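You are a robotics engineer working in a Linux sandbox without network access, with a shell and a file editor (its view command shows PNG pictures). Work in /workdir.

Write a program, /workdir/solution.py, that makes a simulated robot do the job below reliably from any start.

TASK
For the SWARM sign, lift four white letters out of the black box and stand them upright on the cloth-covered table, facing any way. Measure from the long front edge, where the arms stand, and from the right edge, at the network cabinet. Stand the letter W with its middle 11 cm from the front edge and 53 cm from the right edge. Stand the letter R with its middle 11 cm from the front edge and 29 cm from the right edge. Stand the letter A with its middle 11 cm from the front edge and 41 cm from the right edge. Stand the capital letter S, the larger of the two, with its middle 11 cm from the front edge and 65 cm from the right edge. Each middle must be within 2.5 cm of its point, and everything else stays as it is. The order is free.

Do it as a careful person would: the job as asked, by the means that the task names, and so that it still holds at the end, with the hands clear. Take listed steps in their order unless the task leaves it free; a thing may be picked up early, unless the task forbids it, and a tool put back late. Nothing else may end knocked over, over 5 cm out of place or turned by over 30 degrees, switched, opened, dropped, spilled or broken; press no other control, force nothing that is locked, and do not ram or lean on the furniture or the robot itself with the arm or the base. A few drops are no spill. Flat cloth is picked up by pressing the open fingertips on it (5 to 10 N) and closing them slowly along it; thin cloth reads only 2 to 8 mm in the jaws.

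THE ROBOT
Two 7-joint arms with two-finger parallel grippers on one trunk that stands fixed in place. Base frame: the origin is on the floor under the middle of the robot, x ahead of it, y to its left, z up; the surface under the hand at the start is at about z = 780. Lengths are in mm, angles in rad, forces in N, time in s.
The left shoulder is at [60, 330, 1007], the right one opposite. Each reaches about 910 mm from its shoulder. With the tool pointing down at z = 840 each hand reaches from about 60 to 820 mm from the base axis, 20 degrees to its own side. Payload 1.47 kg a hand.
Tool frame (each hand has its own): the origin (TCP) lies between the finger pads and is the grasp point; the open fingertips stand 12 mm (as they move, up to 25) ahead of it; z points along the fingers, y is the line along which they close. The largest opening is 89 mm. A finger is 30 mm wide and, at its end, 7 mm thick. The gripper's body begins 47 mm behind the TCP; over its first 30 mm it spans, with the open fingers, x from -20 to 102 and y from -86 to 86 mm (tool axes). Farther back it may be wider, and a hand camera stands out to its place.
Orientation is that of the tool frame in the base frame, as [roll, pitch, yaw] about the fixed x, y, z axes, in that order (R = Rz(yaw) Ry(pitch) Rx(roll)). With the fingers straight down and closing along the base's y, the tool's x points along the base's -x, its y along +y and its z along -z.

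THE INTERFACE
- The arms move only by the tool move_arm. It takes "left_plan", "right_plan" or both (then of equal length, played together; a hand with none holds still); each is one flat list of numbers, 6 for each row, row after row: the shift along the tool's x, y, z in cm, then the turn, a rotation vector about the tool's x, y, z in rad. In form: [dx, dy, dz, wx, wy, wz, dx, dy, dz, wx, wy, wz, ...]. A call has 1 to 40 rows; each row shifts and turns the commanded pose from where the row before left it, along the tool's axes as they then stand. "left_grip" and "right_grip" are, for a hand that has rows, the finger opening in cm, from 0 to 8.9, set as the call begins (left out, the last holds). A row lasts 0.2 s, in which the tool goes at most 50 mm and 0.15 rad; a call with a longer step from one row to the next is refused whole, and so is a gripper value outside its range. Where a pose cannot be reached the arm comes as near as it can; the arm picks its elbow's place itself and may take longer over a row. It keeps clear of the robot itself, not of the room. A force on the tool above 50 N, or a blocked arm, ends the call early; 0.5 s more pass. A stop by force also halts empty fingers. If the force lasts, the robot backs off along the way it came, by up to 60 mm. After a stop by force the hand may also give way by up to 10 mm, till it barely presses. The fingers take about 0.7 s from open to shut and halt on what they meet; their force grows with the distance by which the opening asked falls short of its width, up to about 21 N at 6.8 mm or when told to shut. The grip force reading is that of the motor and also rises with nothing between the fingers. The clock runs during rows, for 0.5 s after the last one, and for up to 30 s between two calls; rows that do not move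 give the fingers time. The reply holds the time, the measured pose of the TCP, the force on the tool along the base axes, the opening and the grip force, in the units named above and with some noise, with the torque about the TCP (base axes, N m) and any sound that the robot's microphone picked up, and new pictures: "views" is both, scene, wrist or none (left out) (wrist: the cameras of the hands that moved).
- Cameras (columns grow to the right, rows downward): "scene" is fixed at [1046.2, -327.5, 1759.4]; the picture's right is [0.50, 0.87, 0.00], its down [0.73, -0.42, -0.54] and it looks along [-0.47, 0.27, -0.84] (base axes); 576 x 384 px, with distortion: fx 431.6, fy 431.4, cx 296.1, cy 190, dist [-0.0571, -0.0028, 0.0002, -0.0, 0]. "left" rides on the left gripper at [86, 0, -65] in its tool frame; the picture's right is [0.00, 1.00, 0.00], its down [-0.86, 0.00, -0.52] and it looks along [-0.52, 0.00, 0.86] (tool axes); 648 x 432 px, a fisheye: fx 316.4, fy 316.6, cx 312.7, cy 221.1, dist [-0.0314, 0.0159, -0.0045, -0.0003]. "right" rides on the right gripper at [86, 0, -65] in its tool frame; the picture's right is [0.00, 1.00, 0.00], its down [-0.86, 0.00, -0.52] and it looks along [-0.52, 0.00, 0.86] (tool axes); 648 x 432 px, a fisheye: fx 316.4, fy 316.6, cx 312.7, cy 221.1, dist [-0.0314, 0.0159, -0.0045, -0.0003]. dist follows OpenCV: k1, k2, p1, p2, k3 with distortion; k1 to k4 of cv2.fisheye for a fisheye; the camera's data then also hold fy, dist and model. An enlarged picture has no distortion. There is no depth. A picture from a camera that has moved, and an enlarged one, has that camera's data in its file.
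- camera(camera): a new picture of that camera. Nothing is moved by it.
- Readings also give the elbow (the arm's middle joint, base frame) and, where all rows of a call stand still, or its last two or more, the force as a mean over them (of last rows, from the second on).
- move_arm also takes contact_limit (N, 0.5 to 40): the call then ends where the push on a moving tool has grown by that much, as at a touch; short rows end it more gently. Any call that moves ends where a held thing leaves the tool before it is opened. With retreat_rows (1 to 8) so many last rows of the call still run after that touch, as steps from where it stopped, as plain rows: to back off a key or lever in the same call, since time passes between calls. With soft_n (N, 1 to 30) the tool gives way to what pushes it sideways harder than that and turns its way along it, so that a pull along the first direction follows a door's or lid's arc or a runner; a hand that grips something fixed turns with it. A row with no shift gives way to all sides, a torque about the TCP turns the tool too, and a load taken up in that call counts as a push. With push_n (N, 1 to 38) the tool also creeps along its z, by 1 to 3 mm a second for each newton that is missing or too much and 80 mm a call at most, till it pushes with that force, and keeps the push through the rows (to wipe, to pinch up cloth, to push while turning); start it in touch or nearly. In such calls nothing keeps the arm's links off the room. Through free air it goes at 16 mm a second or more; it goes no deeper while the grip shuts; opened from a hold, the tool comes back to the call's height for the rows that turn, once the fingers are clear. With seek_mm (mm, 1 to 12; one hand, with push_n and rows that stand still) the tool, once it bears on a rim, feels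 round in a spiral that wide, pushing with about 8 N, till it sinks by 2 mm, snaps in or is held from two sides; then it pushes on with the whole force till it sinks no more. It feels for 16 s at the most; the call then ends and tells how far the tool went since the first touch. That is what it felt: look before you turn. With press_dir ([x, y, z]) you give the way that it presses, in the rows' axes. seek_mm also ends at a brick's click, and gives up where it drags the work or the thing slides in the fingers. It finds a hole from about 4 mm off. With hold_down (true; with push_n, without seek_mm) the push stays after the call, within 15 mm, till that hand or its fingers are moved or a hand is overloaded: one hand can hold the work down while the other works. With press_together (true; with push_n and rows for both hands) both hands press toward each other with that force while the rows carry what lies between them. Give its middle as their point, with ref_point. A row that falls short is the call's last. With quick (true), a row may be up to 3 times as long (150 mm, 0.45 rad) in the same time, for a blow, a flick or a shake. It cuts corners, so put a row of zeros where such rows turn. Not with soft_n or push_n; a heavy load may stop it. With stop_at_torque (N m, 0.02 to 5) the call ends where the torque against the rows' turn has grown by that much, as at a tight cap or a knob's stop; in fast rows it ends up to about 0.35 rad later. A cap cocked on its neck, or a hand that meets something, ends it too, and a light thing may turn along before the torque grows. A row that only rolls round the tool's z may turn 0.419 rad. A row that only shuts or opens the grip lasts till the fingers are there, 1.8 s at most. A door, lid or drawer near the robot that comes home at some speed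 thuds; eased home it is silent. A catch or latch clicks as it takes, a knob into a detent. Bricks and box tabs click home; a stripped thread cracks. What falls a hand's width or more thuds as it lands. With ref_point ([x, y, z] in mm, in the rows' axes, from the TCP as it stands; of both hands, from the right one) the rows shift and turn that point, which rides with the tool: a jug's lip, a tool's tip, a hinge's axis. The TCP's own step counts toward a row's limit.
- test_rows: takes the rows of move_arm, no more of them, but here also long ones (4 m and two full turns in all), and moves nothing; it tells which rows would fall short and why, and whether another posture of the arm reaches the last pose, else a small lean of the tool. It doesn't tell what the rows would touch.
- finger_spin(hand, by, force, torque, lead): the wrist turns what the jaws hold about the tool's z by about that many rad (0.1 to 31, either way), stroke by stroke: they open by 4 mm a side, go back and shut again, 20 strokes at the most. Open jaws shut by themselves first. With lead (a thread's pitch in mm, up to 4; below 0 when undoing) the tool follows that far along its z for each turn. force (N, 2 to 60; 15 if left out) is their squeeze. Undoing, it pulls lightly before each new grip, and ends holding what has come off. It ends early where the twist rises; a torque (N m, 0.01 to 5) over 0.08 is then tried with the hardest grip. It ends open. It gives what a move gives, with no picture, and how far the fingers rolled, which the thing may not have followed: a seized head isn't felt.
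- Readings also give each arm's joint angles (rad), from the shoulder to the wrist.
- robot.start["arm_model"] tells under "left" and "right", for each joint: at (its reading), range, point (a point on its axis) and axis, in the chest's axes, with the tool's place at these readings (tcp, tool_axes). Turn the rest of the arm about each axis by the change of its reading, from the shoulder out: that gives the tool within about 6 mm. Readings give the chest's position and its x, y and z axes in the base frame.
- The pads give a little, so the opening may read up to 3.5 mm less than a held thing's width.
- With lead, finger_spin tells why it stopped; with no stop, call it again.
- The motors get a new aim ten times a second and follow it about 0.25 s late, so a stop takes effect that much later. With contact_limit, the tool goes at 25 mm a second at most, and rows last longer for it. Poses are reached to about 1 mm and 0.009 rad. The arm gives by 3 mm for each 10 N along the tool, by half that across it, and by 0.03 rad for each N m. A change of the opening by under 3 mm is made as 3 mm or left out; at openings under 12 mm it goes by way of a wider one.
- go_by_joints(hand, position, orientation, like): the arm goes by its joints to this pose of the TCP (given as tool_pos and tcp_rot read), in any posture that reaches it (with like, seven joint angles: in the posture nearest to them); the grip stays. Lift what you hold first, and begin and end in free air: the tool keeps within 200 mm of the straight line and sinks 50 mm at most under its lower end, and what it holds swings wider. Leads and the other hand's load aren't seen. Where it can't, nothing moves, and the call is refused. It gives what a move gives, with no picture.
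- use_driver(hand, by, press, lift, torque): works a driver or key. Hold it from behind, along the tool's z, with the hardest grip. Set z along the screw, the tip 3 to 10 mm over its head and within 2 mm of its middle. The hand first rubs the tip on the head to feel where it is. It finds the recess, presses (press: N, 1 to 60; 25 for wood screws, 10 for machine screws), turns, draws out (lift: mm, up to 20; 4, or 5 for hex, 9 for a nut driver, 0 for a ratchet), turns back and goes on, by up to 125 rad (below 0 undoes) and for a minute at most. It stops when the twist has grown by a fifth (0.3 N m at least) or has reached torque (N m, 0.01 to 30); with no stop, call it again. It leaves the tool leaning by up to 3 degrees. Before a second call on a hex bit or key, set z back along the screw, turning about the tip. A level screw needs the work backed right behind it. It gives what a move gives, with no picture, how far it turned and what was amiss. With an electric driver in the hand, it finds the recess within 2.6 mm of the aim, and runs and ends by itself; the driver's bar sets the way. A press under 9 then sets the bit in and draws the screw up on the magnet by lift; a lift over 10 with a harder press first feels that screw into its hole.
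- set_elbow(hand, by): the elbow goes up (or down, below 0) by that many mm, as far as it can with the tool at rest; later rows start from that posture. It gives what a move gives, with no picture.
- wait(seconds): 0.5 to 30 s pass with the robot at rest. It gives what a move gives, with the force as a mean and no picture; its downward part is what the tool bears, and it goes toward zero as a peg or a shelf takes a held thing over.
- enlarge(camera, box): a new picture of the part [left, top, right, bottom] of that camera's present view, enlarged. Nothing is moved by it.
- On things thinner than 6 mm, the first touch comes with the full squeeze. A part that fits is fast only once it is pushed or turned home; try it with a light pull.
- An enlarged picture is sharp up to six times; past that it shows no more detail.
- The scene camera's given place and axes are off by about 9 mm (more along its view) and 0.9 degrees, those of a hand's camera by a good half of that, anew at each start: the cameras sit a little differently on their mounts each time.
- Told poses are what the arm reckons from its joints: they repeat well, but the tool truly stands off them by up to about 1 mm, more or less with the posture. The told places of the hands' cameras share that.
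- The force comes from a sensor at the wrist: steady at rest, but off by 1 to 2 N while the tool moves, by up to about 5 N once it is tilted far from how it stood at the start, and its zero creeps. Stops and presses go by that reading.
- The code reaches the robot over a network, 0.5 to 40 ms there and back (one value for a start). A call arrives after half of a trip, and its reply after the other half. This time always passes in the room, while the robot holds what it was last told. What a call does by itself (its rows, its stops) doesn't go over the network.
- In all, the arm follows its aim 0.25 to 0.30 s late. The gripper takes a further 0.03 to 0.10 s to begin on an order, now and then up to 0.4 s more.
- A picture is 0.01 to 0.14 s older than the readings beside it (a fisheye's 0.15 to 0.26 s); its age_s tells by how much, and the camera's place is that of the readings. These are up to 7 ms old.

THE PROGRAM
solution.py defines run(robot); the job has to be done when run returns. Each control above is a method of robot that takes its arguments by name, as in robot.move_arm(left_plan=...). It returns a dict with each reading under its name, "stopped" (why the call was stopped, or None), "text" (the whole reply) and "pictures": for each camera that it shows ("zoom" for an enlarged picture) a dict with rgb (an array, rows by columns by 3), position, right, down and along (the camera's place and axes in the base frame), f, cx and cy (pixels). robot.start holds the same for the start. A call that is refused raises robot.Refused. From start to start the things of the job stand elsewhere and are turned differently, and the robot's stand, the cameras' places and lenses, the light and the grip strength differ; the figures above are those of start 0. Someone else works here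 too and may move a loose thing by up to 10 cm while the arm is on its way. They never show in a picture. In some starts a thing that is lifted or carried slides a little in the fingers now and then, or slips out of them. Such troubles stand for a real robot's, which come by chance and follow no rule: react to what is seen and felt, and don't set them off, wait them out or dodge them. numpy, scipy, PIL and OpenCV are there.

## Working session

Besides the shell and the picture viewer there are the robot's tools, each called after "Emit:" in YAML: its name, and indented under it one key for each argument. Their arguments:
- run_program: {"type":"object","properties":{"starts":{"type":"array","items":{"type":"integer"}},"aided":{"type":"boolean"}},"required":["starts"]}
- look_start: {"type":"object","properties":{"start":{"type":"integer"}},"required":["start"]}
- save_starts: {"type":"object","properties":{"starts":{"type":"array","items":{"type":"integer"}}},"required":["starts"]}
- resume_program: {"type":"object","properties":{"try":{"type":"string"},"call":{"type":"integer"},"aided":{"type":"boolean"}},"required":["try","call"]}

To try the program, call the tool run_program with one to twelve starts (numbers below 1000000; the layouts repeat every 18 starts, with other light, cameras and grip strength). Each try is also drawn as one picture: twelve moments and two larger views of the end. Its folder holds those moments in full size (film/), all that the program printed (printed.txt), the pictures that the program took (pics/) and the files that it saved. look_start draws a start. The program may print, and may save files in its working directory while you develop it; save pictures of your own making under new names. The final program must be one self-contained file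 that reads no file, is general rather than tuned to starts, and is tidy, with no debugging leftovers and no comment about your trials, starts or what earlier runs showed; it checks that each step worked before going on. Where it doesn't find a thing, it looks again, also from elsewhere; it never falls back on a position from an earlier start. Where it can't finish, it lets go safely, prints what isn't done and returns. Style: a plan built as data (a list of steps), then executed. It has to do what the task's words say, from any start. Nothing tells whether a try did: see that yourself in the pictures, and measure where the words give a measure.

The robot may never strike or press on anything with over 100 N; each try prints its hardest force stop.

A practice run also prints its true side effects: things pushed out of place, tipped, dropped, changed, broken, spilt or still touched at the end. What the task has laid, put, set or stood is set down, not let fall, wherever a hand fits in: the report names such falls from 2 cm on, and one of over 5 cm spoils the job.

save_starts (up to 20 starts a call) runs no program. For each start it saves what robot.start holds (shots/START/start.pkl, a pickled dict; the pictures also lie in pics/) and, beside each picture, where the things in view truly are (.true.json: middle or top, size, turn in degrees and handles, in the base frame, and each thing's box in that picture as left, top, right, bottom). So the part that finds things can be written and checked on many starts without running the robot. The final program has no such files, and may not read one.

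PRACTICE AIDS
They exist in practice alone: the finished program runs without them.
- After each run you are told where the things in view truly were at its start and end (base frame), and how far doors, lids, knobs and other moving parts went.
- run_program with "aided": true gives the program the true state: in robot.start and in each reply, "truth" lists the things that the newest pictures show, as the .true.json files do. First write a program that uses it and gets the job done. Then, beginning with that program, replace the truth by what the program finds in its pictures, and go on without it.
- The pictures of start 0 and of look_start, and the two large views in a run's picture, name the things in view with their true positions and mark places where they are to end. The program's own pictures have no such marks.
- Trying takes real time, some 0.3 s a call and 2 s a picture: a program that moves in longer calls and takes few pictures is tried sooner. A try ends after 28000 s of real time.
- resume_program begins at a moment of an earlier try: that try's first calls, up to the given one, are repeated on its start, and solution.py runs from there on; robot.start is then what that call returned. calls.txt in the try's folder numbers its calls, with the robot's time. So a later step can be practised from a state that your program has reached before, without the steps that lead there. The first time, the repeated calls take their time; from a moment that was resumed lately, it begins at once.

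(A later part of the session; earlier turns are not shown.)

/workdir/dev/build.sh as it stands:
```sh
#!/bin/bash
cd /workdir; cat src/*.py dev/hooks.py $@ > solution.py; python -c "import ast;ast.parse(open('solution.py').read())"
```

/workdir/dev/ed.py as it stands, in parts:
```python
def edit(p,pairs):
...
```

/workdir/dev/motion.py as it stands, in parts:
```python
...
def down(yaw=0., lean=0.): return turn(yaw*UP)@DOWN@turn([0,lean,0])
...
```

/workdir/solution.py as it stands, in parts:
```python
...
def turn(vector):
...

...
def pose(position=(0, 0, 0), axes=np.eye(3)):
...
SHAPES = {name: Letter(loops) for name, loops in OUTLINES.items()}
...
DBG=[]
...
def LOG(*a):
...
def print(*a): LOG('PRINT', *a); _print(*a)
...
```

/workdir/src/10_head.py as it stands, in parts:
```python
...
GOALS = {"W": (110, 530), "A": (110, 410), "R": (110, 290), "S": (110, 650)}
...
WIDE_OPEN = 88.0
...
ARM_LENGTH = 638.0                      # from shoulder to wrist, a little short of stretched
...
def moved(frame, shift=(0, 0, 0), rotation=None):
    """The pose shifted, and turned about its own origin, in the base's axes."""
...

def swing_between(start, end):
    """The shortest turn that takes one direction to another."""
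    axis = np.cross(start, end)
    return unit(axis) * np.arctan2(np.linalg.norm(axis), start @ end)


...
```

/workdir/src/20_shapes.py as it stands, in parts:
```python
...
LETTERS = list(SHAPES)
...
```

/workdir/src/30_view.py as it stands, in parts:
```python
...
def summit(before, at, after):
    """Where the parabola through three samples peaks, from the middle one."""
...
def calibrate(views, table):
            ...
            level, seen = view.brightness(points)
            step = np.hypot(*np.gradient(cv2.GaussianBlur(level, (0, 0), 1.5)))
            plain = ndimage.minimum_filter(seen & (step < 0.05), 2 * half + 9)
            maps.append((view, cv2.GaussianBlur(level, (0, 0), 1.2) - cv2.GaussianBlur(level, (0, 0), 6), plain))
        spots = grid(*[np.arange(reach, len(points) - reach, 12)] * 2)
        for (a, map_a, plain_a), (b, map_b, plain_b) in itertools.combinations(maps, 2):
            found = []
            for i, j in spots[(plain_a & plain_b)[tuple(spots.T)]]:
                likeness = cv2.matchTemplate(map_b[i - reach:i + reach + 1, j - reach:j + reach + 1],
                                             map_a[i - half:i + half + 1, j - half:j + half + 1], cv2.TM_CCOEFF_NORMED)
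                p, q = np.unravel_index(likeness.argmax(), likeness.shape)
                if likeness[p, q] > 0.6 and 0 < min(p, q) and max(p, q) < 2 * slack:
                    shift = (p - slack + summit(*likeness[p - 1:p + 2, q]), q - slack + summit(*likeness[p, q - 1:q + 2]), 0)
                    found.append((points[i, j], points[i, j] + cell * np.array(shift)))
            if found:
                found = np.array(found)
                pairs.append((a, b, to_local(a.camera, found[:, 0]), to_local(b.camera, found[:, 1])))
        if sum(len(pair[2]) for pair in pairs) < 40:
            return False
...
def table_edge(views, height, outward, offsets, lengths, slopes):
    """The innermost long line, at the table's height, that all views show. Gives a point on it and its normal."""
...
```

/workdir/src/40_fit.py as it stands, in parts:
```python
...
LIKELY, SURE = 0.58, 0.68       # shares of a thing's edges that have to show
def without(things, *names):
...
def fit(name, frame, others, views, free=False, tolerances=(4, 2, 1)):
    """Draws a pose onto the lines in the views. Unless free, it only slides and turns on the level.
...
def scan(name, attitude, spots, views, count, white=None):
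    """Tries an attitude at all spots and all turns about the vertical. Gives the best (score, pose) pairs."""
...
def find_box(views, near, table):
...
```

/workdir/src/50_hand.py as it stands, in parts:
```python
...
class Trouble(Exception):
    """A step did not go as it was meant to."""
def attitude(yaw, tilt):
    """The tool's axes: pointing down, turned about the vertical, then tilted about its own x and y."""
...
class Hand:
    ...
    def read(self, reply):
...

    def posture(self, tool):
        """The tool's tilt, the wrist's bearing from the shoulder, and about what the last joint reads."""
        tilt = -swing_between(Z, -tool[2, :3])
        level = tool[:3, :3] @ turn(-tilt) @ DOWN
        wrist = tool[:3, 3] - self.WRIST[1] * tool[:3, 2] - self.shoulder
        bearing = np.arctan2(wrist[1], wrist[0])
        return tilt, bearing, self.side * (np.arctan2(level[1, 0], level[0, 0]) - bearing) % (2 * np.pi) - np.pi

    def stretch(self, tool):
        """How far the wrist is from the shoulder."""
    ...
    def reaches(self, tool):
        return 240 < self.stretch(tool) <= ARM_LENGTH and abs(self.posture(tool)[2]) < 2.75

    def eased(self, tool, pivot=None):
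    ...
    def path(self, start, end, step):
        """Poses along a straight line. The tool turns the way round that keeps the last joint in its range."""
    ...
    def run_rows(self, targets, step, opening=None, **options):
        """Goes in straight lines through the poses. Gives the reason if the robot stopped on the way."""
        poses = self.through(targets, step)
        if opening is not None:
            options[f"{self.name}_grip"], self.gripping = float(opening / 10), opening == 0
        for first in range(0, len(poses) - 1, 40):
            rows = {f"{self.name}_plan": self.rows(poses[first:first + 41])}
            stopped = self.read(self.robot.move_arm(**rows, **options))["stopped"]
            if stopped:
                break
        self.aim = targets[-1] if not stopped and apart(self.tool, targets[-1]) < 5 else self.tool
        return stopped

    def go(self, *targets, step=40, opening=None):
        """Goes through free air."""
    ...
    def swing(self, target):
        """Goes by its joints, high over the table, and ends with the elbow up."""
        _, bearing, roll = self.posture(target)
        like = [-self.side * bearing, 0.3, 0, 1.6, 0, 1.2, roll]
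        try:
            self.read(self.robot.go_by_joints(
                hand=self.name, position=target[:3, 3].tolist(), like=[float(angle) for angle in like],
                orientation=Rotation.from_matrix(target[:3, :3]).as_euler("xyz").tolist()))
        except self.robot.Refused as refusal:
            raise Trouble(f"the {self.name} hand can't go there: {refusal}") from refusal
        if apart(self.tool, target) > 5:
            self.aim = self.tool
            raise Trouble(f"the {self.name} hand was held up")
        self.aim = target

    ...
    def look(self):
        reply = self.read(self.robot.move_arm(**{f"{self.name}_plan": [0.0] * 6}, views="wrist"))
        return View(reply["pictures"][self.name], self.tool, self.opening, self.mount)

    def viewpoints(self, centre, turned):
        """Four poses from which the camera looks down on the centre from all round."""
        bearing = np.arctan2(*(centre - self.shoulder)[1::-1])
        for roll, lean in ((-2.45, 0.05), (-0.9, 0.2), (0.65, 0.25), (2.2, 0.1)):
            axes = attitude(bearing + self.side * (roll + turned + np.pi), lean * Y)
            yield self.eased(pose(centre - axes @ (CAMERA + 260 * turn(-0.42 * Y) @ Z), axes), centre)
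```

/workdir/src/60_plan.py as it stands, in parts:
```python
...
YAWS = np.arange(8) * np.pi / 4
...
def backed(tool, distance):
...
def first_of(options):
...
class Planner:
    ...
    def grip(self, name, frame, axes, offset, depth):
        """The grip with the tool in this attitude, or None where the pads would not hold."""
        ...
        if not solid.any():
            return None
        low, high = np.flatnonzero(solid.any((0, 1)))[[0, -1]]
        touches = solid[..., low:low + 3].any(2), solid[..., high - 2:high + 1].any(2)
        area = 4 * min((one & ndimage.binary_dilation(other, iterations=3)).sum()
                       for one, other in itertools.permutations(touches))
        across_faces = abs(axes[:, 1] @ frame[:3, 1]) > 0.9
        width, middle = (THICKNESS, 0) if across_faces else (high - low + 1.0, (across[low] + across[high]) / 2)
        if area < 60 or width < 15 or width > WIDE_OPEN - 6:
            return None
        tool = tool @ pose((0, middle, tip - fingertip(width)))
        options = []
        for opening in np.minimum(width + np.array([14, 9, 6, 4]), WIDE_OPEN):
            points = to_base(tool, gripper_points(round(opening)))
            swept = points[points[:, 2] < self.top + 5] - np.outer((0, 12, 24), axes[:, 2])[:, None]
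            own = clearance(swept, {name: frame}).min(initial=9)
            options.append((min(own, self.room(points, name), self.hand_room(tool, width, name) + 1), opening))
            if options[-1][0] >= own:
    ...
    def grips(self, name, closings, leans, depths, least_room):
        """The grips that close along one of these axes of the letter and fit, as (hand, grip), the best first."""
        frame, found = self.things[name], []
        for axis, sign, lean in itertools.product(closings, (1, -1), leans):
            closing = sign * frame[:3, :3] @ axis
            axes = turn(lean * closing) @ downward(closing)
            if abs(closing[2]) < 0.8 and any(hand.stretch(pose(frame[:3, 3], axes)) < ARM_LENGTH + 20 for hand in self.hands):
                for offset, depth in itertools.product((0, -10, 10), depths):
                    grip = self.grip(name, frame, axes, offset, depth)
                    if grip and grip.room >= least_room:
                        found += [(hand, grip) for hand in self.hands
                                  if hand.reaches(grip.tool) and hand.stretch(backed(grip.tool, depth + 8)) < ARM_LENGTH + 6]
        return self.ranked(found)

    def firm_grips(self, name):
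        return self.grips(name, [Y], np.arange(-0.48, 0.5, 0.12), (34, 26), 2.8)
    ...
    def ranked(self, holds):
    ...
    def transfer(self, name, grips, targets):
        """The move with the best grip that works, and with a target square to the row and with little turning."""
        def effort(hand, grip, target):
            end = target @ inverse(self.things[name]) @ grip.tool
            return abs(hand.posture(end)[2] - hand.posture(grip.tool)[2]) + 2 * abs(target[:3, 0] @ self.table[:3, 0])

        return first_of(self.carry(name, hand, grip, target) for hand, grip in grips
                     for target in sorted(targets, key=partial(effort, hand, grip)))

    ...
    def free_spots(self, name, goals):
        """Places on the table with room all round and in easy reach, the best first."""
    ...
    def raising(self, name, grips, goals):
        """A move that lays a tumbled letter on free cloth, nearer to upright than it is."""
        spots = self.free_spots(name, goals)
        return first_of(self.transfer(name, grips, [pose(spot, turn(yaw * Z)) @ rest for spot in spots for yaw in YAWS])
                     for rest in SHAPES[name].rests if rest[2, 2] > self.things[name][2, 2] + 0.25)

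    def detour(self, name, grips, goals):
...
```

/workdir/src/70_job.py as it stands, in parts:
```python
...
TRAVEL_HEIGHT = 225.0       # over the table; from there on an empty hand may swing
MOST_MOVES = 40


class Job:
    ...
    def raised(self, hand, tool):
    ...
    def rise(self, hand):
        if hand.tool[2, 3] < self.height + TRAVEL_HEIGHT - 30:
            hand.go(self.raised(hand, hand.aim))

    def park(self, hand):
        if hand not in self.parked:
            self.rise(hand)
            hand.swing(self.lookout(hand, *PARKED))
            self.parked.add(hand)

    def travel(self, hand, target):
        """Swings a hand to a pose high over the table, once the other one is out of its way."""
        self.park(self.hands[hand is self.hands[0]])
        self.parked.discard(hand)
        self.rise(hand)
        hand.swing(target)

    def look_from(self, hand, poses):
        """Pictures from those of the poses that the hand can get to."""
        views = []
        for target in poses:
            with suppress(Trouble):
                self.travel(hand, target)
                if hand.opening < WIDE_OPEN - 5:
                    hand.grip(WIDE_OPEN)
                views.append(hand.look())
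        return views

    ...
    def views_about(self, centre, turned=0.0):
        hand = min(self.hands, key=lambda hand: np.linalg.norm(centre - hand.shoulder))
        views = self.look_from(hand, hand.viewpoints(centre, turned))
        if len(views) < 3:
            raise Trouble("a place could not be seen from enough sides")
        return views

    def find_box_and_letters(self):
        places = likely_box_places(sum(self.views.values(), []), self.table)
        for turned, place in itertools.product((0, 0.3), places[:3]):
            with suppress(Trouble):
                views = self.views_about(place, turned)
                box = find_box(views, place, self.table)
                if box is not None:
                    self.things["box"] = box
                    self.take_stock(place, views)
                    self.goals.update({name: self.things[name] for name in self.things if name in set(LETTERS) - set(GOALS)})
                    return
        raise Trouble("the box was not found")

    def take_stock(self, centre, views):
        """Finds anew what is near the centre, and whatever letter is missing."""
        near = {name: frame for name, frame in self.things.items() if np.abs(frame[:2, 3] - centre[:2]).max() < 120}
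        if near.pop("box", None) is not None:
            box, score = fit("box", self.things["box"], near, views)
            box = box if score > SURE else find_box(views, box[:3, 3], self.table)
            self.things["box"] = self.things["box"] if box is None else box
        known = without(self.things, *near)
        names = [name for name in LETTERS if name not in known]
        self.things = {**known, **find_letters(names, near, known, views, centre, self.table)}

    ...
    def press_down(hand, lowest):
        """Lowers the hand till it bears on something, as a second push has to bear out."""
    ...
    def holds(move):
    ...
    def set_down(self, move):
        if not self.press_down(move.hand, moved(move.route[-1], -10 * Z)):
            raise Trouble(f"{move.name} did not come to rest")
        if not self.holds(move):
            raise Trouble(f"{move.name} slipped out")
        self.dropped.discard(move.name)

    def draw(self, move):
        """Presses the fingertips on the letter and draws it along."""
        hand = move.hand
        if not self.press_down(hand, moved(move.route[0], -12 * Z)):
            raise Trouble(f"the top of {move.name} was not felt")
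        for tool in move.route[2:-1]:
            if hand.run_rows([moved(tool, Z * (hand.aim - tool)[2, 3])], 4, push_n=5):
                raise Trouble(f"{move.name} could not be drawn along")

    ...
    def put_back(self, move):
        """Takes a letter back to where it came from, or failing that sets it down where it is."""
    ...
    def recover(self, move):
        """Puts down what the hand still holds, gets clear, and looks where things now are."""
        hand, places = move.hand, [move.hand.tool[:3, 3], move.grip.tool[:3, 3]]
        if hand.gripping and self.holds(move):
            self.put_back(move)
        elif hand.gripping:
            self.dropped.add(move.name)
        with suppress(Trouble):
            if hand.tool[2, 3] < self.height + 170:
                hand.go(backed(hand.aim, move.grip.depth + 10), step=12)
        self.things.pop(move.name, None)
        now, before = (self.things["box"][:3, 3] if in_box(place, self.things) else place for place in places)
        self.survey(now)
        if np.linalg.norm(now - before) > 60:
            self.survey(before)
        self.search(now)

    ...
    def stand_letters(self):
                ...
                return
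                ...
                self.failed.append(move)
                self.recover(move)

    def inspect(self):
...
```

```bash
cd /workdir; sed -n '/^33 /,/^70 .*MOVE/p' runs/012_start5/log.txt | cut -c1-215; echo; sed -n '/^91 .*MOVE/,/^102 /p' runs/012_start16/log.txt | cut -c1-200
```

```text
33 63 [87]   . mo l [ 640.5  101.6 1047.2] o 88.4 F [0.0, -0.1, 0.0] j [ 0.5  0.6 -0.2  0.9  0.   1.6  2.2]  
33 63 [148] stock [644.   98.  873.5] [{}, {'W': (0.8), 'S': (0.77), 'A': (0.78), 'R': (0.69), 's': (0.69)}]
33 63 [148]    at box[640.9 123.  780. ] W[1.1 1.2 0. ] S[1.  0.9 0. ] A[1.2 0.9 0. ] R[1.2 0.9 0. ] s[ 0.8  0.8 -0.4]
33 63 [178] MOVE W left d34 w40 o54 r7.0 lean0->0 st577 [645.1  66.2 871.9] -> [424.  13. 810.] up [0. 0. 1.]
34 86 [189]   . go l [ 644.7   65.8 1004.8] o 88.4 F [-0.2, -0.1, -0.1] j [ 0.4  0.6  0.   1.  -0.   1.5 -1.1]  
35 87 [190]   . mo l [645.   66.4 939.6] o 54.4 F [-0.2, -0.3, 0.2] j [ 0.4  0.6  0.   1.2 -0.   1.3 -1.1]  
36 89 [191]   . mo l [645.1  66.5 913.9] o 54.4 F [0.0, -0.4, 0.0] j [ 0.4  0.6  0.   1.3 -0.   1.2 -1.1] lim 
37 89 [193]   . mo l [645.2  66.4 914. ] o 54.4 F [-0.2, -0.3, 0.1] j [ 0.4  0.6  0.   1.3 -0.   1.2 -1.1]  
37 89 [196] confirm W [-0.9 -0.1] 0.9 0.85 [(0.59)] False
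39 91 [197]   . mo l [643.8  65.9 914. ] o 54.4 F [-0.2, -0.3, 0.3] j [ 0.4  0.6  0.   1.3 -0.   1.2 -1.1]  
40 94 [200]   . mo l [643.9  66.1 872. ] o 54.4 F [0.0, -0.3, 0.1] j [ 0.4  0.7  0.   1.4 -0.   1.1 -1.1] lim 
41 95 [201]   . mo l [643.9  66.1 872.2] o 54.4 F [0.2, -0.2, 0.2] j [ 0.4  0.7  0.   1.4 -0.   1.1 -1.1]  
41 95 [205] confirm W [-0.3 -0.5] 0.6 0.84 [(0.55)] False
42 98 [207]   . mo l [643.9  66.1 872.1] o 40.0 F [-0.2, -0.2, 0.0] j [ 0.4  0.7  0.   1.4 -0.   1.1 -1.1]  
43 98 [209]   . mo l [643.9  66.2 874.4] o 40.0 F [-0.1, -0.3, -0.5] j [ 0.4  0.7  0.   1.4 -0.   1.1 -1.1] lim 
44 100 [210]   . mo l [643.8  66.4 928.9] o 40.0 F [-0.4, -0.3, -0.5] j [ 0.4  0.6  0.   1.3 -0.   1.2 -1.1]  
45 103 [214]   . mo l [423.7  13.1 869.4] o 40.0 F [0.0, -0.1, -0.2] j [ 0.6  0.2  0.2  2.1 -0.   0.8 -0.8]  
46 108 [219]   . mo l [424.1  12.6 818.8] o 40.0 F [0.0, -0.2, 0.4] j [ 0.6  0.3  0.2  2.2 -0.1  0.7 -0.8] lim 
46 108 [219] PRINT Looking again: W did not come to rest.
47 113 [226]   . mo l [644.2  66.4 958.5] o 40.0 F [0.1, 0.4, -0.3] j [ 0.4  0.6  0.   1.2 -0.   1.3 -1.1]  
48 116 [230]   . mo l [644.6  66.3 904.7] o 40.0 F [-0.1, -0.1, -0.4] j [ 0.4  0.7  0.   1.3 -0.   1.2 -1.1] lim 
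49 119 [233]   . mo l [644.7  66.4 878.6] o 40.0 F [0.1, -0.2, 0.3] j [ 0.4  0.7  0.   1.3 -0.   1.1 -1.1] lim stopped in row 12 (left hand): the force on the tool changed by as much as was asked; the 
50 120 [235]   . mo l [644.9  66.2 878.6] o 40.0 F [-0.3, -0.1, 0.3] j [ 0.4  0.7  0.   1.3 -0.   1.1 -1.1] lim stopped in row 3 (left hand): the force on the tool changed by as much as was asked; the c
51 121 [236]   . mo l [644.9  66.2 878.5] o 53.6 F [0.0, 0.1, 0.0] j [ 0.4  0.7  0.   1.3 -0.   1.1 -1.1]  
52 122 [237]   . mo l [644.2  66.3 922.4] o 53.6 F [0.0, 0.2, -0.2] j [ 0.4  0.6  0.   1.3 -0.   1.2 -1.1]  
53 124 [238]   . mo l [ 644.3   66.5 1005. ] o 53.6 F [-0.3, 0.1, 0.3] j [ 0.4  0.6  0.   1.  -0.   1.5 -1.1]  
54 126 [239]   . go l [412.8  12.8 993. ] o 53.6 F [0.0, -0.4, -0.4] j [ 0.6  0.   0.1  1.9  0.   1.2 -2.5]  
55 127 [240]   . mo l [413.   12.9 993. ] o 87.6 F [-0.2, 0.0, -0.2] j [ 0.6  0.   0.1  1.9  0.   1.2 -2.5]  
56 128 [242]   . mo l [412.9  12.9 993. ] o 87.6 F [0.1, -0.1, -0.2] j [ 0.6  0.   0.1  1.9  0.   1.2 -2.5]  
57 130 [244]   . go l [424.8  27.6 992.2] o 87.6 F [-0.4, 0.0, 0.2] j [ 0.6 -0.1  0.1  2.1  0.2  1.  -1.1]  
58 131 [246]   . mo l [424.8  27.4 992.5] o 87.6 F [-0.4, -0.1, 0.1] j [ 0.6 -0.1  0.1  2.1  0.2  1.  -1.1]  
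59 134 [249]   . go l [401.3  13.9 991.5] o 87.6 F [0.1, -0.2, 0.2] j [ 0.8 -0.2 -0.   2.2 -0.2  0.9  0.9]  
60 135 [250]   . mo l [401.2  13.7 991.6] o 87.6 F [0.2, 0.0, 0.2] j [ 0.8 -0.2 -0.   2.2 -0.2  0.9  0.9]  
61 137 [252]   . go l [424.7  15.4 992.7] o 87.6 F [0.0, 0.4, -0.3] j [ 0.7  0.1  0.   1.9 -0.1  1.3  2.3]  
62 138 [253]   . mo l [424.6  15.1 993.1] o 87.6 F [0.1, 0.3, 0.2] j [ 0.7  0.1  0.   1.9 -0.1  1.3  2.3]  
62 138 [304] stock [424.1  12.6 820. ] [{}, {}, {}, {}]
62 138 [304]    at box[640.9 123.  780. ] S[1.  0.9 0. ] A[1.2 0.9 0. ] R[1.2 0.9 0. ] s[ 0.8  0.8 -0.4]
63 159 [316]   . go l [ 630.2  119.5 1035.1] o 87.6 F [0.1, 0.1, 0.1] j [ 0.1  0.5  0.3  1.1 -0.1  1.5 -2.4]  
64 160 [318]   . mo l [ 630.1  119.4 1035. ] o 87.6 F [0.1, 0.0, -0.1] j [ 0.2  0.5  0.3  1.1 -0.1  1.5 -2.4]  
65 162 [320]   . go l [ 636.4  136.7 1035.2] o 87.6 F [-0.2, 0.2, 0.0] j [ 0.2  0.4  0.1  1.4  0.1  1.3 -1. ]  
66 163 [321]   . mo l [ 636.4  136.7 1035.2] o 87.6 F [-0.2, 0.0, 0.0] j [ 0.2  0.4  0.1  1.4  0.1  1.3 -1. ]  
67 166 [323]   . go l [ 618.6  116.1 1034. ] o 87.6 F [-0.2, 0.1, 0.0] j [ 0.5  0.3 -0.1  1.6 -0.2  1.1  0.8]  
68 166 [325]   . mo l [ 618.5  115.9 1034. ] o 87.6 F [0.1, 0.0, 0.1] j [ 0.5  0.3 -0.1  1.6 -0.2  1.1  0.8]  
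69 169 [326]   . go l [ 640.8  125.6 1036. ] o 87.6 F [0.2, 0.2, 0.0] j [ 0.4  0.6 -0.1  1.  -0.   1.6  2.2]  
70 169 [328]   . mo l [ 640.   126.  1035.7] o 87.6 F [0.0, 0.0, -0.1] j [ 0.4  0.6 -0.1  1.  -0.   1.6  2.2]  
70 169 [360] stock [640.9 123.  862. ] [{'S': (0.78), 'A': (0.74), 's': (0.71), 'R': (0.71)}, {'W': (0.76), 'S': (0.78), 'A': (0.76), 's': (0.72), 'R': (0.71)}]
70 169 [360]    at box[640.8 123.2 780. ] W[0.7 1.1 0. ] S[0.8 0.9 0. ] A[1.1 1.  0. ] s[ 0.7  1.  -0.4] R[1.2 0.7 0. ]
70 169 [380] MOVE W left d34 w40 o54 r7.0 lean0->0 st577 [645.7  67.1 871.9] -> [424.  13. 810.] up [0. 0. 1.]

91 191 [416] MOVE S left d6.5 w38 o52 r3.1 lean5->5 st628 [695.2  13.9 900.2] -> [709.5  12.6 852. ] up [-0.  0.  1.]
92 222 [436]   . go r [ 330.  -400.3 1100. ] o 88.5 F [-0.1, 0.0, -0.4] j [-0.1 -0.7 -0.1  2.2 -0.1  1.6 -2.4]  
93 226 [439]   . go l [ 691.7   13.9 1005.1] o 40.2 F [-0.1, -0.1, -0.2] j [ 0.5  0.8 -0.1  0.9  0.   1.3  0.4]  
94 227 [440]   . mo l [691.8  14.  939.4] o 52.5 F [0.3, 0.0, 0.1] j [ 0.5  0.9 -0.1  0.9  0.   1.3  0.4]  
95 228 [442]   . mo l [693.9  13.9 914.8] o 52.5 F [-0.2, 0.1, -0.2] j [ 0.5  0.9 -0.1  0.9  0.   1.3  0.4] lim 
96 229 [443]   . mo l [693.8  13.9 914.7] o 52.5 F [0.0, 0.1, -0.6] j [ 0.5  0.9 -0.1  0.9  0.   1.3  0.4]  
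96 229 [447] confirm S [-0.3 -1.8] 1.9 0.5 [(0.39), (0.37)] False
98 231 [449]   . mo l [694.2  11.8 914.9] o 52.5 F [0.1, 0.1, -0.1] j [ 0.5  0.9 -0.1  0.9  0.   1.3  0.4]  
99 232 [450]   . mo l [695.   11.9 900. ] o 52.5 F [0.3, -0.2, 0.2] j [ 0.5  0.9 -0.1  0.9  0.   1.2  0.4] lim 
100 233 [452]   . mo l [694.9  12.1 899.7] o 52.5 F [0.4, 0.0, 0.2] j [ 0.5  0.9 -0.1  0.9  0.   1.2  0.4]  
100 233 [455] confirm S [ 0.2 -0.2] 0.3 0.48 [(0.22)] False
101 235 [457]   . mo l [696.   13.1 908. ] o 0.0 F [-1.5, 2.2, 9.1] j [ 0.5  0.9 -0.1  0.9  0.   1.3  0.4]  
101 235 [457] PRINT Looking again: the fingers did not close on S.
102 236 [459]   . mo l [692.7  12.  916.2] o 0.0 F [0.3, 0.3, -0.2] j [ 0.5  0.9 -0.1  0.9  0.   1.3  0.4]  stopped in row 2 (left hand): the held thing left the tool; the commanded pose is now the 
```

```bash
cd /workdir; cat dev/ed.py; cp -r src dev/src_012; cat > /tmp/e1.py <<'E'
import sys; sys.path.insert(0,'dev')
from ed import edit
edit('src/50_hand.py',[
('''    def posture(self, tool):
''','''    def call(self, control, **arguments):
        try:
            return self.read(control(**arguments))
        except self.robot.Refused as refusal:
            raise Trouble(f"the {self.name} hand was refused a move ({refusal})") from refusal

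    def wrist(self, tool):
        return tool[:3, 3] - self.WRIST[1] * tool[:3, 2]

    def posture(self, tool):
'''),
('''        wrist = tool[:3, 3] - self.WRIST[1] * tool[:3, 2] - self.shoulder
        bearing = np.arctan2(wrist[1], wrist[0])
        return tilt, bearing, self.side * (np.arctan2(level[1, 0], level[0, 0]) - bearing) % (2 * np.pi) - np.pi
''','''        bearing, yaw = heading(self.wrist(tool) - self.shoulder), heading(level[:, 0])
        return tilt, bearing, self.side * (yaw - bearing) % (2 * np.pi) - np.pi
'''),
('''        return 240 < self.stretch(tool) <= ARM_LENGTH and abs(self.posture(tool)[2]) < 2.75
''','''        """Whether the arm is long enough, its last joint in range, and its wrist clear of the other arm."""
        ahead, aside, _ = self.wrist(tool)
        return (240 < self.stretch(tool) <= ARM_LENGTH and abs(self.posture(tool)[2]) < 2.75
                and -self.side * aside < min(240, ahead - 130))
'''),
('''            stopped = self.read(self.robot.move_arm(**rows, **options))["stopped"]
''','''            stopped = self.call(self.robot.move_arm, **rows, **options)["stopped"]
'''),
('''        like = [-self.side * bearing, 0.3, 0, 1.6, 0, 1.2, roll]
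        try:
            self.read(self.robot.go_by_joints(
                hand=self.name, position=target[:3, 3].tolist(), like=[float(angle) for angle in like],
                orientation=Rotation.from_matrix(target[:3, :3]).as_euler("xyz").tolist()))
        except self.robot.Refused as refusal:
            raise Trouble(f"the {self.name} hand can't go there: {refusal}") from refusal
''','''        self.call(self.robot.go_by_joints, hand=self.name, position=target[:3, 3].tolist(),
                  orientation=Rotation.from_matrix(target[:3, :3]).as_euler("xyz").tolist(),
                  like=[float(-self.side * bearing), 0.3, 0.0, 1.6, 0.0, 1.2, float(roll)])
'''),
('''        reply = self.read(self.robot.move_arm(**{f"{self.name}_plan": [0.0] * 6}, views="wrist"))
''','''        reply = self.call(self.robot.move_arm, **{f"{self.name}_plan": [0.0] * 6}, views="wrist")
'''),
('''        bearing = np.arctan2(*(centre - self.shoulder)[1::-1])
''','''        bearing = heading(centre - self.shoulder)
'''),
])
edit('src/10_head.py',[
('''def swing_between(start, end):
''','''def heading(vector):
    return np.arctan2(vector[1], vector[0])


def swing_between(start, end):
'''),
])
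edit('src/60_plan.py',[
('''        if area < 60 or width < 15 or width > WIDE_OPEN - 6:
''','''        wedged = not across_faces and min(touch.any(0).sum() for touch in touches) < 3
        if area < 60 or wedged or not 15 <= width <= WIDE_OPEN - 6:
'''),
])
edit('src/70_job.py',[
('''        if hand.tool[2, 3] < self.height + TRAVEL_HEIGHT - 30:
            hand.go(self.raised(hand, hand.aim))
''','''        """Lifts a low hand straight up or, where the arm can't do that, while it turns to point down."""
        if hand.tool[2, 3] < self.height + TRAVEL_HEIGHT - 30:
            try:
                hand.go(self.raised(hand, hand.aim))
            except Trouble:
                hand.go(self.raised(hand, moved(hand.aim, 0, swing_between(hand.aim[:3, 2], -Z))))
'''),
('''        hand = min(self.hands, key=lambda hand: np.linalg.norm(centre - hand.shoulder))
        views = self.look_from(hand, hand.viewpoints(centre, turned))
        if len(views) < 3:
            raise Trouble("a place could not be seen from enough sides")
        return views
''','''        views = []
        for hand in sorted(self.hands, key=lambda hand: np.linalg.norm(centre - hand.shoulder)):
            views += self.look_from(hand, hand.viewpoints(centre, turned))
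            if len(views) >= 3:
                return views
        raise Trouble("a place could not be seen from enough sides")
'''),
('''                    self.goals.update({name: self.things[name] for name in self.things if name in set(LETTERS) - set(GOALS)})
''','''                    self.goals.update(without(self.things, "box", *GOALS))
'''),
('''            box, score = fit("box", self.things["box"], near, views)
            box = box if score > SURE else find_box(views, box[:3, 3], self.table)
            self.things["box"] = self.things["box"] if box is None else box
''','''            self.follow_box(views, near)
'''),
('''    def take_stock(self, centre, views):
''','''    def follow_box(self, views, letters):
        """Finds the box anew. What is to stay in it has its place there, wherever the box has got to."""
        box, score = fit("box", self.things["box"], letters, views)
        box = box if score > SURE else find_box(views, box[:3, 3], self.table)
        if box is not None:
            for name, goal in without(self.goals, *GOALS).items():
                self.goals[name] = moved(goal, (box - self.things["box"])[:3, 3])
            self.things["box"] = box

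    def take_stock(self, centre, views):
'''),
('''        if not self.press_down(move.hand, moved(move.route[-1], -10 * Z)):
            raise Trouble(f"{move.name} did not come to rest")
''','''        """Lowers the letter till the floor bears it, or has pushed it up between slippery fingers."""
        self.press_down(move.hand, moved(move.route[-1], -10 * Z))
'''),
('''        hand, places = move.hand, [move.hand.tool[:3, 3], move.grip.tool[:3, 3]]
''','''        hand = move.hand
        places = [(move.grip.tool if hand in self.parked else hand.tool)[:3, 3], move.grip.tool[:3, 3]]
'''),
('''        self.parked.discard(hand)
        self.rise(hand)
        hand.swing(target)
''','''        self.rise(hand)
        self.parked.discard(hand)
        hand.swing(target)
'''),
('''                self.recover(move)
''','''                with suppress(Trouble):
                    self.recover(move)
'''),
])
E
python /tmp/e1.py; cat dev/t8.py; sed -n 1,60p dev/lib.py
```

```text
def edit(p,pairs):
    p='/workdir/'+p; s=open(p).read()
    for a,b in pairs:
        if isinstance(a,tuple):
            i=s.index(a[0]); j=s.index(a[1],i) if a[1] else len(s); s=s[:i]+b+s[j:]
        else:
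            assert a in s,a; s=s.replace(a,b)
    open(p,'w').write(s)
from lib import *
import json
class Fake: pass
for k in map(int,sys.argv[1:]):
    rb=Fake(); rb.start=pickle.load(open(f'../shots/{k}/start.pkl','rb'))
    tr=[]
    for f in glob.glob(f'../shots/{k}/pics/*.true.json'):
        d=json.load(open(f)); tr+=d if isinstance(d,list) else d['things']
    T=truth(tr); st=[t for t in tr if 'strip' in t['name']][0]['top']
    table=pose((st[0]-149,st[1]-602.5,780)); hands=[Hand(rb,n) for n in('left','right')]
    for n,d in dict(W=(4,-51,-89),A=(-29,14,1),R=(-41,72,-89),S=(12,69,-93),s=(36,11,-2)).items():
        T[n]=pose((*(T['box'][:2,3]+np.array(d[:2])-[0,6.2]),822+SHAPES[n].half_size[2]),turn(Z*np.radians(d[2])))
    goals={n:table@pose((*g,30),turn(-Z*np.pi/2)) for n,g in GOALS.items()}
    todo=list(GOALS); out=[]
    while todo:
        t0=time.time(); m=Planner(hands,table,T,[]).next_move(todo,goals)
        if not m: out.append('STUCK '+str(todo)); break
        done=np.linalg.norm(m.target[:3,3]-goals[m.name][:3,3])<1
        g=m.grip
        out.append(f"{m.name}{m.hand.name[0]} d{g.depth} o{g.opening:.0f} r{g.room:.1f} l{np.degrees(np.arccos(min(1,-g.tool[2,2]))):.0f} st{m.hand.stretch(g.tool):.0f} "+(f"y{np.degrees(turn_vector(m.target@inverse(goals[m.name]))[2]):.0f}" if done else str((m.target-T[m.name])[:2,3].round()))+f" {[round(r[2,3]-m.route[-1][2,3]) for r in m.route[1:-1]] if done else ''} {time.time()-t0:.0f}s")
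        T[m.name]=m.target
        if done: todo.remove(m.name)
        if len(out)>9: break
    print(k,T['box'][:2,3].round(),' | '.join(out),flush=True)
import glob,pickle,time,sys
src=''.join(open(f).read() for f in sorted(glob.glob('/workdir/src/*.py')))
exec(compile(src,'solution','exec'))
NAMES={'letter w':'W','letter a':'A','letter r':'R','capital letter s':'S','small letter s':'s','letter box':'box'}
def load(run):
    S=pickle.load(open(f'/workdir/runs/{run}/shots.pkl','rb')); M={'left':np.zeros(6),'right':np.zeros(6)}
    for s in S: s['mk']=(lambda s=s: View(s['pic'],pose(s['p'],s['R']),s['opening'],M[s['hand']]))
    return S,M
def truth(tr):
    out={}
    for t in tr:
        if t['name'] in NAMES:
            n=NAMES[t['name']]; out[n]=pose(t['centre'],turn(Z*np.radians(t['yaw'])))
            if n=='box': out[n]=moved(out[n],(0,6.2,-47))
    return out
def draw(view,things,scale=2,lines=False):
    im=cv2.resize((255*(view.picture['rgb'][:,:,::-1]/255.)**.6).astype(np.uint8),None,fx=scale,fy=scale,interpolation=cv2.INTER_CUBIC)
    if lines:
        q=np.unique(view.lines.reshape(-1,2),axis=0); q=((q[(q>0).all(1)]+.5)*scale).astype(int).clip(0,np.array(im.shape[1::-1])-1); im[q[:,1],q[:,0]]=(255,0,0)
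    for n,f in things.items():
        p,t=edges_seen(n,f,without(things,n),view.camera[:3,3])
        if not len(p): continue
        tot=edge_misses(f,p,t,view)[1]
        for u,e in zip(view.project(to_base(f,p)),tot): cv2.circle(im,tuple(((u+.5)*scale*16-8).astype(int)),18,(0,200,0) if e<1.5 else (0,0,255),-1,cv2.LINE_AA,4)
        u=view.project(f[:3,3]); cv2.putText(im,n,tuple((u*scale).astype(int)),0,.8,(255,0,255),2)
    return im
def tile(ims,n):
    ims=list(ims)
    while len(ims)%n: ims.append(ims[0]*0)
    return np.vstack([np.hstack(ims[i:i+n]) for i in range(0,len(ims),n)])
np.set_printoptions(precision=2,suppress=True,linewidth=170)

RUNS=['008_start6','008_start4','008_start7','008_start16','008_start13','008_start2','007_start10']
import os
def loadcal(run):
    S,M=load(run); f=f'/tmp/mount_{run}.pkl'
    if os.path.exists(f):
        for h,m in pickle.load(open(f,'rb')).items(): M[h][:]=m
    else:
        for h in M: calibrate([s['mk']() for s in S if s['tag']=='calib' and s['hand']==h],780)
        pickle.dump(M,open(f,'wb'))
    return S,M
def LOG(*a): pass
def shots(run):
    S=pickle.load(open(f'/workdir/runs/{run}/shots.pkl','rb'))
    for s in S:
        if 'pic' in s: s['mk']=(lambda s=s: View(s['pic'],s['tool'],s['opening'],s['mount']))
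    return S
def shade(im,view,scale):
    m=cv2.resize(view.clear.astype(np.uint8),None,fx=scale,fy=scale,interpolation=cv2.INTER_NEAREST)==0
    im[m]=im[m]*.6+np.array([90,40,0]); return im
```

```bash
cd /workdir; cat > /tmp/e2.py <<'E'
import sys; sys.path.insert(0,'dev')
from ed import edit
edit('src/70_job.py',[
(('''        hand = move.hand
        places = [(move.grip.tool if''','''        now, before = '''),'''        hand, last_seen = move.hand, self.things.pop(move.name)
        at_work = hand.gripping or hand.tool[2, 3] < self.height + LOW
        places = (hand.tool if at_work else last_seen)[:3, 3], move.grip.tool[:3, 3]
        if hand.gripping and self.holds(move):
            self.put_back(move)
        elif hand.gripping:
            self.dropped.add(move.name)
        if hand.tool[2, 3] < self.height + LOW:
            with suppress(Trouble):
                hand.go(backed(hand.aim, move.grip.depth + 10), step=12)
'''),
('''MOST_MOVES = 40
''','''LOW = 170.0                 # below this height the fingers may be among the letters
MOST_MOVES = 40
'''),
])
E
python /tmp/e2.py; cd dev; (python t8.py 0 1 2 3 4 5 6 7 8 > /tmp/o1.txt 2>&1 &) ; timeout 570 python t8.py 9 10 11 12 13 14 15 16 17 > /tmp/o2.txt 2>&1; cat /tmp/o1.txt /tmp/o2.txt | sed 's/ \[[0-9, ]*\] / /g' | cut -c1-330
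```

```text
0 [690.  71.] Wl d34 o54 r7.0 l7 st627 y0 4s | Al d11.5 o46 r2.0 l0 st591 [  0. -14.]  7s | Al d34 o54 r5.6 l7 st562 y0 3s | Sl d6.5 o44 r2.0 l0 st611 [10. -1.]  5s | Sl d34 o49 r3.9 l0 st615 y0 2s | Rl d6.5 o54 r3.0 l0 st560 [ 27. -11.]  3s | Rl d34 o54 r7.0 l0 st582 y0 1s
1 [690. -85.] Wr d34 o54 r7.0 l0 st596 y0 4s | Ar d11.5 o46 r2.0 l0 st592 [  0. -14.]  8s | Ar d34 o54 r5.6 l7 st551 y180 3s | Sr d6.5 o44 r1.8 l10 st626 [10. -1.]  6s | Sr d34 o49 r3.4 l14 st625 y0 2s | Rr d6.5 o54 r3.0 l0 st608 [ 27. -11.]  3s | Rr d34 o54 r7.0 l0 st621 y0 1s
2 [ 640. -120.] Wr d34 o54 r7.0 l0 st540 y0 5s | Ar d11.5 o46 r2.0 l0 st534 [  0. -14.]  8s | Ar d34 o54 r5.6 l0 st524 y180 4s | Sr d6.5 o44 r2.0 l0 st593 [10. -1.]  5s | Sr d34 o49 r3.9 l0 st596 y0 3s | Rr d6.5 o54 r3.0 l0 st549 [ 27. -11.]  3s | Rr d34 o54 r7.0 l0 st562 y0 1s
3 [690. 144.] Wl d34 o54 r7.0 l0 st613 y0 5s | Al d11.5 o46 r2.0 l0 st567 [  0. -14.]  8s | Al d34 o54 r5.6 l0 st566 y0 4s | Sl d6.5 o44 r2.0 l0 st594 [10. -1.]  7s | Sl d34 o49 r3.9 l0 st598 y0 4s | Rl d6.5 o54 r3.0 l0 st543 [ 27. -11.]  3s | Rl d34 o54 r7.0 l0 st564 y0 1s
4 [ 690. -175.] Wr d34 o54 r7.0 l0 st576 y0 5s | Ar d11.5 o46 r2.0 l0 st563 [  0. -14.]  7s | Ar d34 o54 r5.6 l0 st555 y180 4s | Sr d6.5 o44 r2.0 l0 st618 [10. -1.]  5s | Sr d34 o49 r3.9 l0 st621 y0 3s | Rr d6.5 o54 r3.0 l0 st571 [ 27. -11.]  3s | Rr d34 o54 r7.0 l0 st587 y0 1s
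5 [640. 122.] Wl d34 o54 r7.0 l0 st576 y0 6s | Al d11.5 o46 r2.0 l0 st528 [  0. -14.]  11s | Al d34 o54 r5.6 l0 st527 y0 6s | Sl d6.5 o44 r2.0 l0 st551 [10. -1.]  6s | Sl d34 o49 r3.9 l0 st555 y0 3s | Rl d6.5 o54 r3.0 l0 st500 [ 27. -11.]  4s | Rl d34 o54 r7.0 l0 st521 y0 2s
6 [690. 129.] Wl d34 o54 r7.0 l0 st619 y0 6s | Al d11.5 o46 r2.0 l0 st571 [  0. -14.]  9s | Al d34 o54 r5.6 l0 st571 y0 3s | Sl d6.5 o44 r2.0 l0 st597 [10. -1.]  5s | Sl d34 o49 r3.9 l0 st601 y0 3s | Rl d6.5 o54 r3.0 l0 st546 [ 27. -11.]  3s | Rl d34 o54 r7.0 l0 st567 y0 1s
7 [589.   0.] Wr d34 o54 r7.0 l0 st535 y90 6s | Al d11.5 o46 r2.0 l0 st536 [  0. -14.]  13s | Al d34 o54 r5.6 l0 st538 y-90 5s | Sl d6.5 o44 r2.0 l0 st545 [10. -1.]  9s | Sl d34 o49 r3.9 l0 st548 y0 4s | Rl d6.5 o54 r3.0 l0 st497 [ 27. -11.]  5s | Rl d34 o54 r7.0 l0 st518 y0 1s
9 [ 690. -193.] Wr d34 o54 r7.0 l0 st574 y0 5s | Ar d11.5 o46 r2.0 l0 st559 [  0. -14.]  7s | Ar d34 o54 r5.6 l0 st551 y180 3s | Sr d6.5 o44 r2.0 l0 st613 [10. -1.]  5s | Sr d34 o49 r3.9 l0 st616 y0 2s | Rr d6.5 o54 r3.0 l0 st566 [ 27. -11.]  3s | Rr d34 o54 r7.0 l0 st581 y0 1s
10 [640. 232.] Wl d34 o54 r7.0 l0 st540 y0 5s | Al d11.5 o46 r2.0 l0 st501 [  0. -14.]  7s | Al d34 o54 r5.6 l0 st498 y0 4s | Sl d6.5 o44 r2.0 l0 st536 [10. -1.]  5s | Sl d34 o49 r3.9 l0 st539 y0 3s | Rl d6.5 o54 r3.0 l0 st484 [ 27. -11.]  3s | Rl d34 o54 r7.0 l0 st504 y0 1s
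11 [690. 193.] Wl d34 o54 r7.0 l0 st598 y0 5s | Al d11.5 o46 r2.0 l0 st555 [  0. -14.]  7s | Al d34 o54 r5.6 l0 st554 y0 4s | Sl d6.5 o44 r2.0 l0 st587 [10. -1.]  5s | Sl d34 o49 r3.9 l0 st591 y0 3s | Rl d6.5 o54 r3.0 l0 st535 [ 27. -11.]  3s | Rl d34 o54 r7.0 l0 st556 y0 1s
12 [640.  57.] Wl d34 o54 r7.0 l0 st605 y0 5s | Al d11.5 o46 r2.0 l0 st552 [  0. -14.]  8s | Al d34 o54 r5.6 l0 st553 y0 3s | Sl d6.5 o44 r2.0 l0 st569 [10. -1.]  6s | Sl d34 o49 r3.9 l0 st573 y0 3s | Rl d6.5 o54 r3.0 l0 st519 [ 27. -11.]  4s | Rl d34 o54 r7.0 l0 st541 y0 1s
13 [ 690. -163.] Wr d34 o54 r7.0 l0 st578 y0 5s | Ar d11.5 o46 r2.0 l0 st566 [  0. -14.]  7s | Ar d34 o54 r5.6 l0 st558 y180 3s | Sr d6.5 o44 r2.0 l0 st622 [10. -1.]  5s | Sr d34 o49 r3.9 l0 st625 y0 3s | Rr d6.5 o54 r3.0 l0 st576 [ 27. -11.]  4s | Rr d34 o54 r7.0 l0 st591 y0 1s
14 [690. -95.] Wr d34 o54 r7.0 l0 st593 y0 5s | Ar d11.5 o46 r2.0 l0 st588 [  0. -14.]  8s | Ar d34 o54 r5.6 l7 st547 y180 4s | Rr d6.5 o44 r2.0 l0 st603 [  25. -112.]  8s | Rr d34 o54 r7.0 l0 st578 y0 2s | Sr d34 o54 r7.0 l7 st627 y0 1s
15 [690. 166.] Wl d34 o54 r7.0 l0 st606 y0 5s | Al d11.5 o46 r2.0 l0 st561 [  0. -14.]  7s | Al d34 o54 r5.6 l0 st560 y0 4s | Sl d6.5 o44 r2.0 l0 st591 [10. -1.]  6s | Sl d34 o49 r3.9 l0 st594 y0 3s | Rl d6.5 o54 r3.0 l0 st539 [ 27. -11.]  3s | Rl d34 o54 r7.0 l0 st560 y0 1s
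16 [688. -50.] Wr d34 o54 r7.0 l0 st605 y0 5s | Ar d11.5 o46 r2.0 l0 st604 [  0. -14.]  7s | Ar d34 o54 r5.6 l7 st563 y180 5s | Rr d6.5 o44 r2.0 l0 st623 [  25. -112.]  11s | Rr d34 o54 r7.0 l0 st591 y0 3s | Sl d34 o54 r7.0 l7 st635 y0 1s
17 [671.  50.] Wr d34 o54 r7.0 l0 st629 y0 7s | Al d11.5 o46 r2.0 l0 st582 [  0. -14.]  12s | Al d34 o54 r5.6 l7 st554 y0 5s | Sl d6.5 o44 r2.0 l0 st600 [10. -1.]  7s | Sl d34 o49 r3.9 l0 st604 y0 3s | Rl d6.5 o54 r3.0 l0 st550 [ 27. -11.]  4s | Rl d34 o54 r7.0 l0 st572 y0 2s
```

```bash
cd /workdir; tail -1 /tmp/o1.txt | cut -c1-200; cat > dev/final.sh <<'E'
#!/bin/bash
cd /workdir
python - <<'P'
import glob,re
s='\n\n\n'.join(open(f).read().strip('\n') for f in sorted(glob.glob('src/*.py')))+'\n'
s=''.join(l for l in s.splitlines(True) if not re.match(r'\s*(LOG\(|DBG)',l))
s=re.sub(r'\n{4,}','\n\n\n',s)
assert 'LOG' not in s and 'DBG' not in s
compile(s,'s','exec'); open('solution.py','w').write(s)
P
E
chmod +x dev/final.sh; dev/final.sh; python -m pyflakes solution.py 2>&1 | head; awk 'length>118{print NR": "$0}' solution.py; wc solution.py
python - <<'E'
import re,ast
s=open('/workdir/solution.py').read(); t=ast.parse(s)
names=set()
for n in ast.walk(t):
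    if isinstance(n,(ast.FunctionDef,ast.ClassDef)): names.add(n.name)
    if isinstance(n,ast.Name) and isinstance(n.ctx,ast.Store): names.add(n.id)
    if isinstance(n,ast.Attribute) and isinstance(n.ctx,ast.Store): names.add(n.attr)
    if isinstance(n,ast.alias): names.add(n.asname or n.name)
    if isinstance(n,ast.arg): names.add(n.arg)
print([n for n in names if len(re.findall(r'\b'+n+r'\b',s))<2])
E
```

```text
7 [589.   0.] Wr d34 o54 r7.0 l0 st535 y90 [106, 136, 136, 130, 112, 40] 6s | Al d11.5 o46 r2.0 l0 st536 [  0. -14.]  13s | Al d34 o54 r5.6 l0 st538 y-90 [130, 130, 40] 5s | Sl d6.5 o44 r2.0 l0 st545 
python3.13: No module named pyflakes
388:                                              map_a[i - half:i + half + 1, j - half:j + half + 1], cv2.TM_CCOEFF_NORMED)
391:                     shift = (p - slack + summit(*likeness[p - 1:p + 2, q]), q - slack + summit(*likeness[p, q - 1:q + 2]), 0)
430:     front = table_edge(views, height, -X, np.arange(-620.0, -150), np.arange(-400.0, 400, 8), np.linspace(-0.2, 0.2, 101))
556:     fits = [fit("box", frame, {}, views, tolerances=(8, 4, 2, 1)) for _, frame in scan("box", pose(), spots, views, 6)]
738:         return [pose(start[:3, 3] + share * shift, attitude(yaw + share * (last_yaw - yaw), tilt + share * (last_tilt - tilt)))
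909:             if abs(closing[2]) < 0.8 and any(hand.stretch(pose(frame[:3, 3], axes)) < ARM_LENGTH + 20 for hand in self.hands):
914:                                   if hand.reaches(grip.tool) and hand.stretch(backed(grip.tool, depth + 8)) < ARM_LENGTH + 6]
1044:         return self.transfer(name, grips, [moved(goals[name], 0, yaw * Z) for yaw in (YAWS if name in GOALS else [0])])
1049:         return first_of(self.transfer(name, grips, [pose(spot, turn(yaw * Z)) @ rest for spot in spots for yaw in YAWS])
1083:         return (first_of(way(name, grips[name], goals) for way in (self.to_goal, self.raising, self.detour) for name in grips)
 1442  8957 74640 solution.py
['__call__', 'run']
```

```bash
cd /workdir; cat > /tmp/e3.py <<'E'
import sys; sys.path.insert(0,'dev')
from ed import edit
edit('src/30_view.py',[
('''                likeness = cv2.matchTemplate(map_b[i - reach:i + reach + 1, j - reach:j + reach + 1],
                                             map_a[i - half:i + half + 1, j - half:j + half + 1], cv2.TM_CCOEFF_NORMED)
''','''                patch = map_a[i - half:i + half + 1, j - half:j + half + 1]
                field = map_b[i - reach:i + reach + 1, j - reach:j + reach + 1]
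                likeness = cv2.matchTemplate(field, patch, cv2.TM_CCOEFF_NORMED)
'''),
('''                    shift = (p - slack + summit(*likeness[p - 1:p + 2, q]), q - slack + summit(*likeness[p, q - 1:q + 2]), 0)
''','''                    shift = (p - slack + summit(*likeness[p - 1:p + 2, q]),
                             q - slack + summit(*likeness[p, q - 1:q + 2]), 0)
'''),
('''    front = table_edge(views, height, -X, np.arange(-620.0, -150), np.arange(-400.0, 400, 8), np.linspace(-0.2, 0.2, 101))
''','''    slopes = np.linspace(-0.2, 0.2, 101)
    front = table_edge(views, height, -X, np.arange(-620.0, -150), np.arange(-400.0, 400, 8), slopes)
'''),
])
edit('src/40_fit.py',[
('''    fits = [fit("box", frame, {}, views, tolerances=(8, 4, 2, 1)) for _, frame in scan("box", pose(), spots, views, 6)]
''','''    fits = [fit("box", frame, {}, views, tolerances=(8, 4, 2, 1))
            for _, frame in scan("box", pose(), spots, views, 6)]
'''),
])
edit('src/50_hand.py',[
('''        return [pose(start[:3, 3] + share * shift, attitude(yaw + share * (last_yaw - yaw), tilt + share * (last_tilt - tilt)))
''','''        return [pose(start[:3, 3] + share * shift,
                     attitude(yaw + share * (last_yaw - yaw), tilt + share * (last_tilt - tilt)))
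'''),
])
edit('src/60_plan.py',[
(('''            if abs(closing[2]) < 0.8 and any(''','''        return self.ranked(found)

    def firm_grips'''),'''            if abs(closing[2]) >= 0.8 or all(hand.stretch(pose(frame[:3, 3], axes)) >= ARM_LENGTH + 20
                                             for hand in self.hands):
                continue
            for offset, depth in itertools.product((0, -10, 10), depths):
                grip = self.grip(name, frame, axes, offset, depth)
                if grip and grip.room >= least_room:
                    found += [(hand, grip) for hand in self.hands if hand.reaches(grip.tool)
                              and hand.stretch(backed(grip.tool, depth + 8)) < ARM_LENGTH + 6]
'''),
('''                     for target in sorted(targets, key=partial(effort, hand, grip)))''','''                        for target in sorted(targets, key=partial(effort, hand, grip)))'''),
('''        return self.transfer(name, grips, [moved(goals[name], 0, yaw * Z) for yaw in (YAWS if name in GOALS else [0])])
''','''        yaws = YAWS if name in GOALS else [0]
        return self.transfer(name, grips, [moved(goals[name], 0, yaw * Z) for yaw in yaws])
'''),
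('''        spots = self.free_spots(name, goals)
        return first_of(self.transfer(name, grips, [pose(spot, turn(yaw * Z)) @ rest for spot in spots for yaw in YAWS])
                     for rest in SHAPES[name].rests if rest[2, 2] > self.things[name][2, 2] + 0.25)
''','''        places = [pose(spot, turn(yaw * Z)) for spot in self.free_spots(name, goals) for yaw in YAWS]
        return first_of(self.transfer(name, grips, [place @ rest for place in places])
                        for rest in SHAPES[name].rests if rest[2, 2] > self.things[name][2, 2] + 0.25)
'''),
('''        return (first_of(way(name, grips[name], goals) for way in (self.to_goal, self.raising, self.detour) for name in grips)
''','''        ways = self.to_goal, self.raising, self.detour
        return (first_of(way(name, grips[name], goals) for way in ways for name in grips)
'''),
])
E
python /tmp/e3.py; dev/final.sh; awk 'length>118{print NR": "$0}' solution.py
```

```text
(no output)
```

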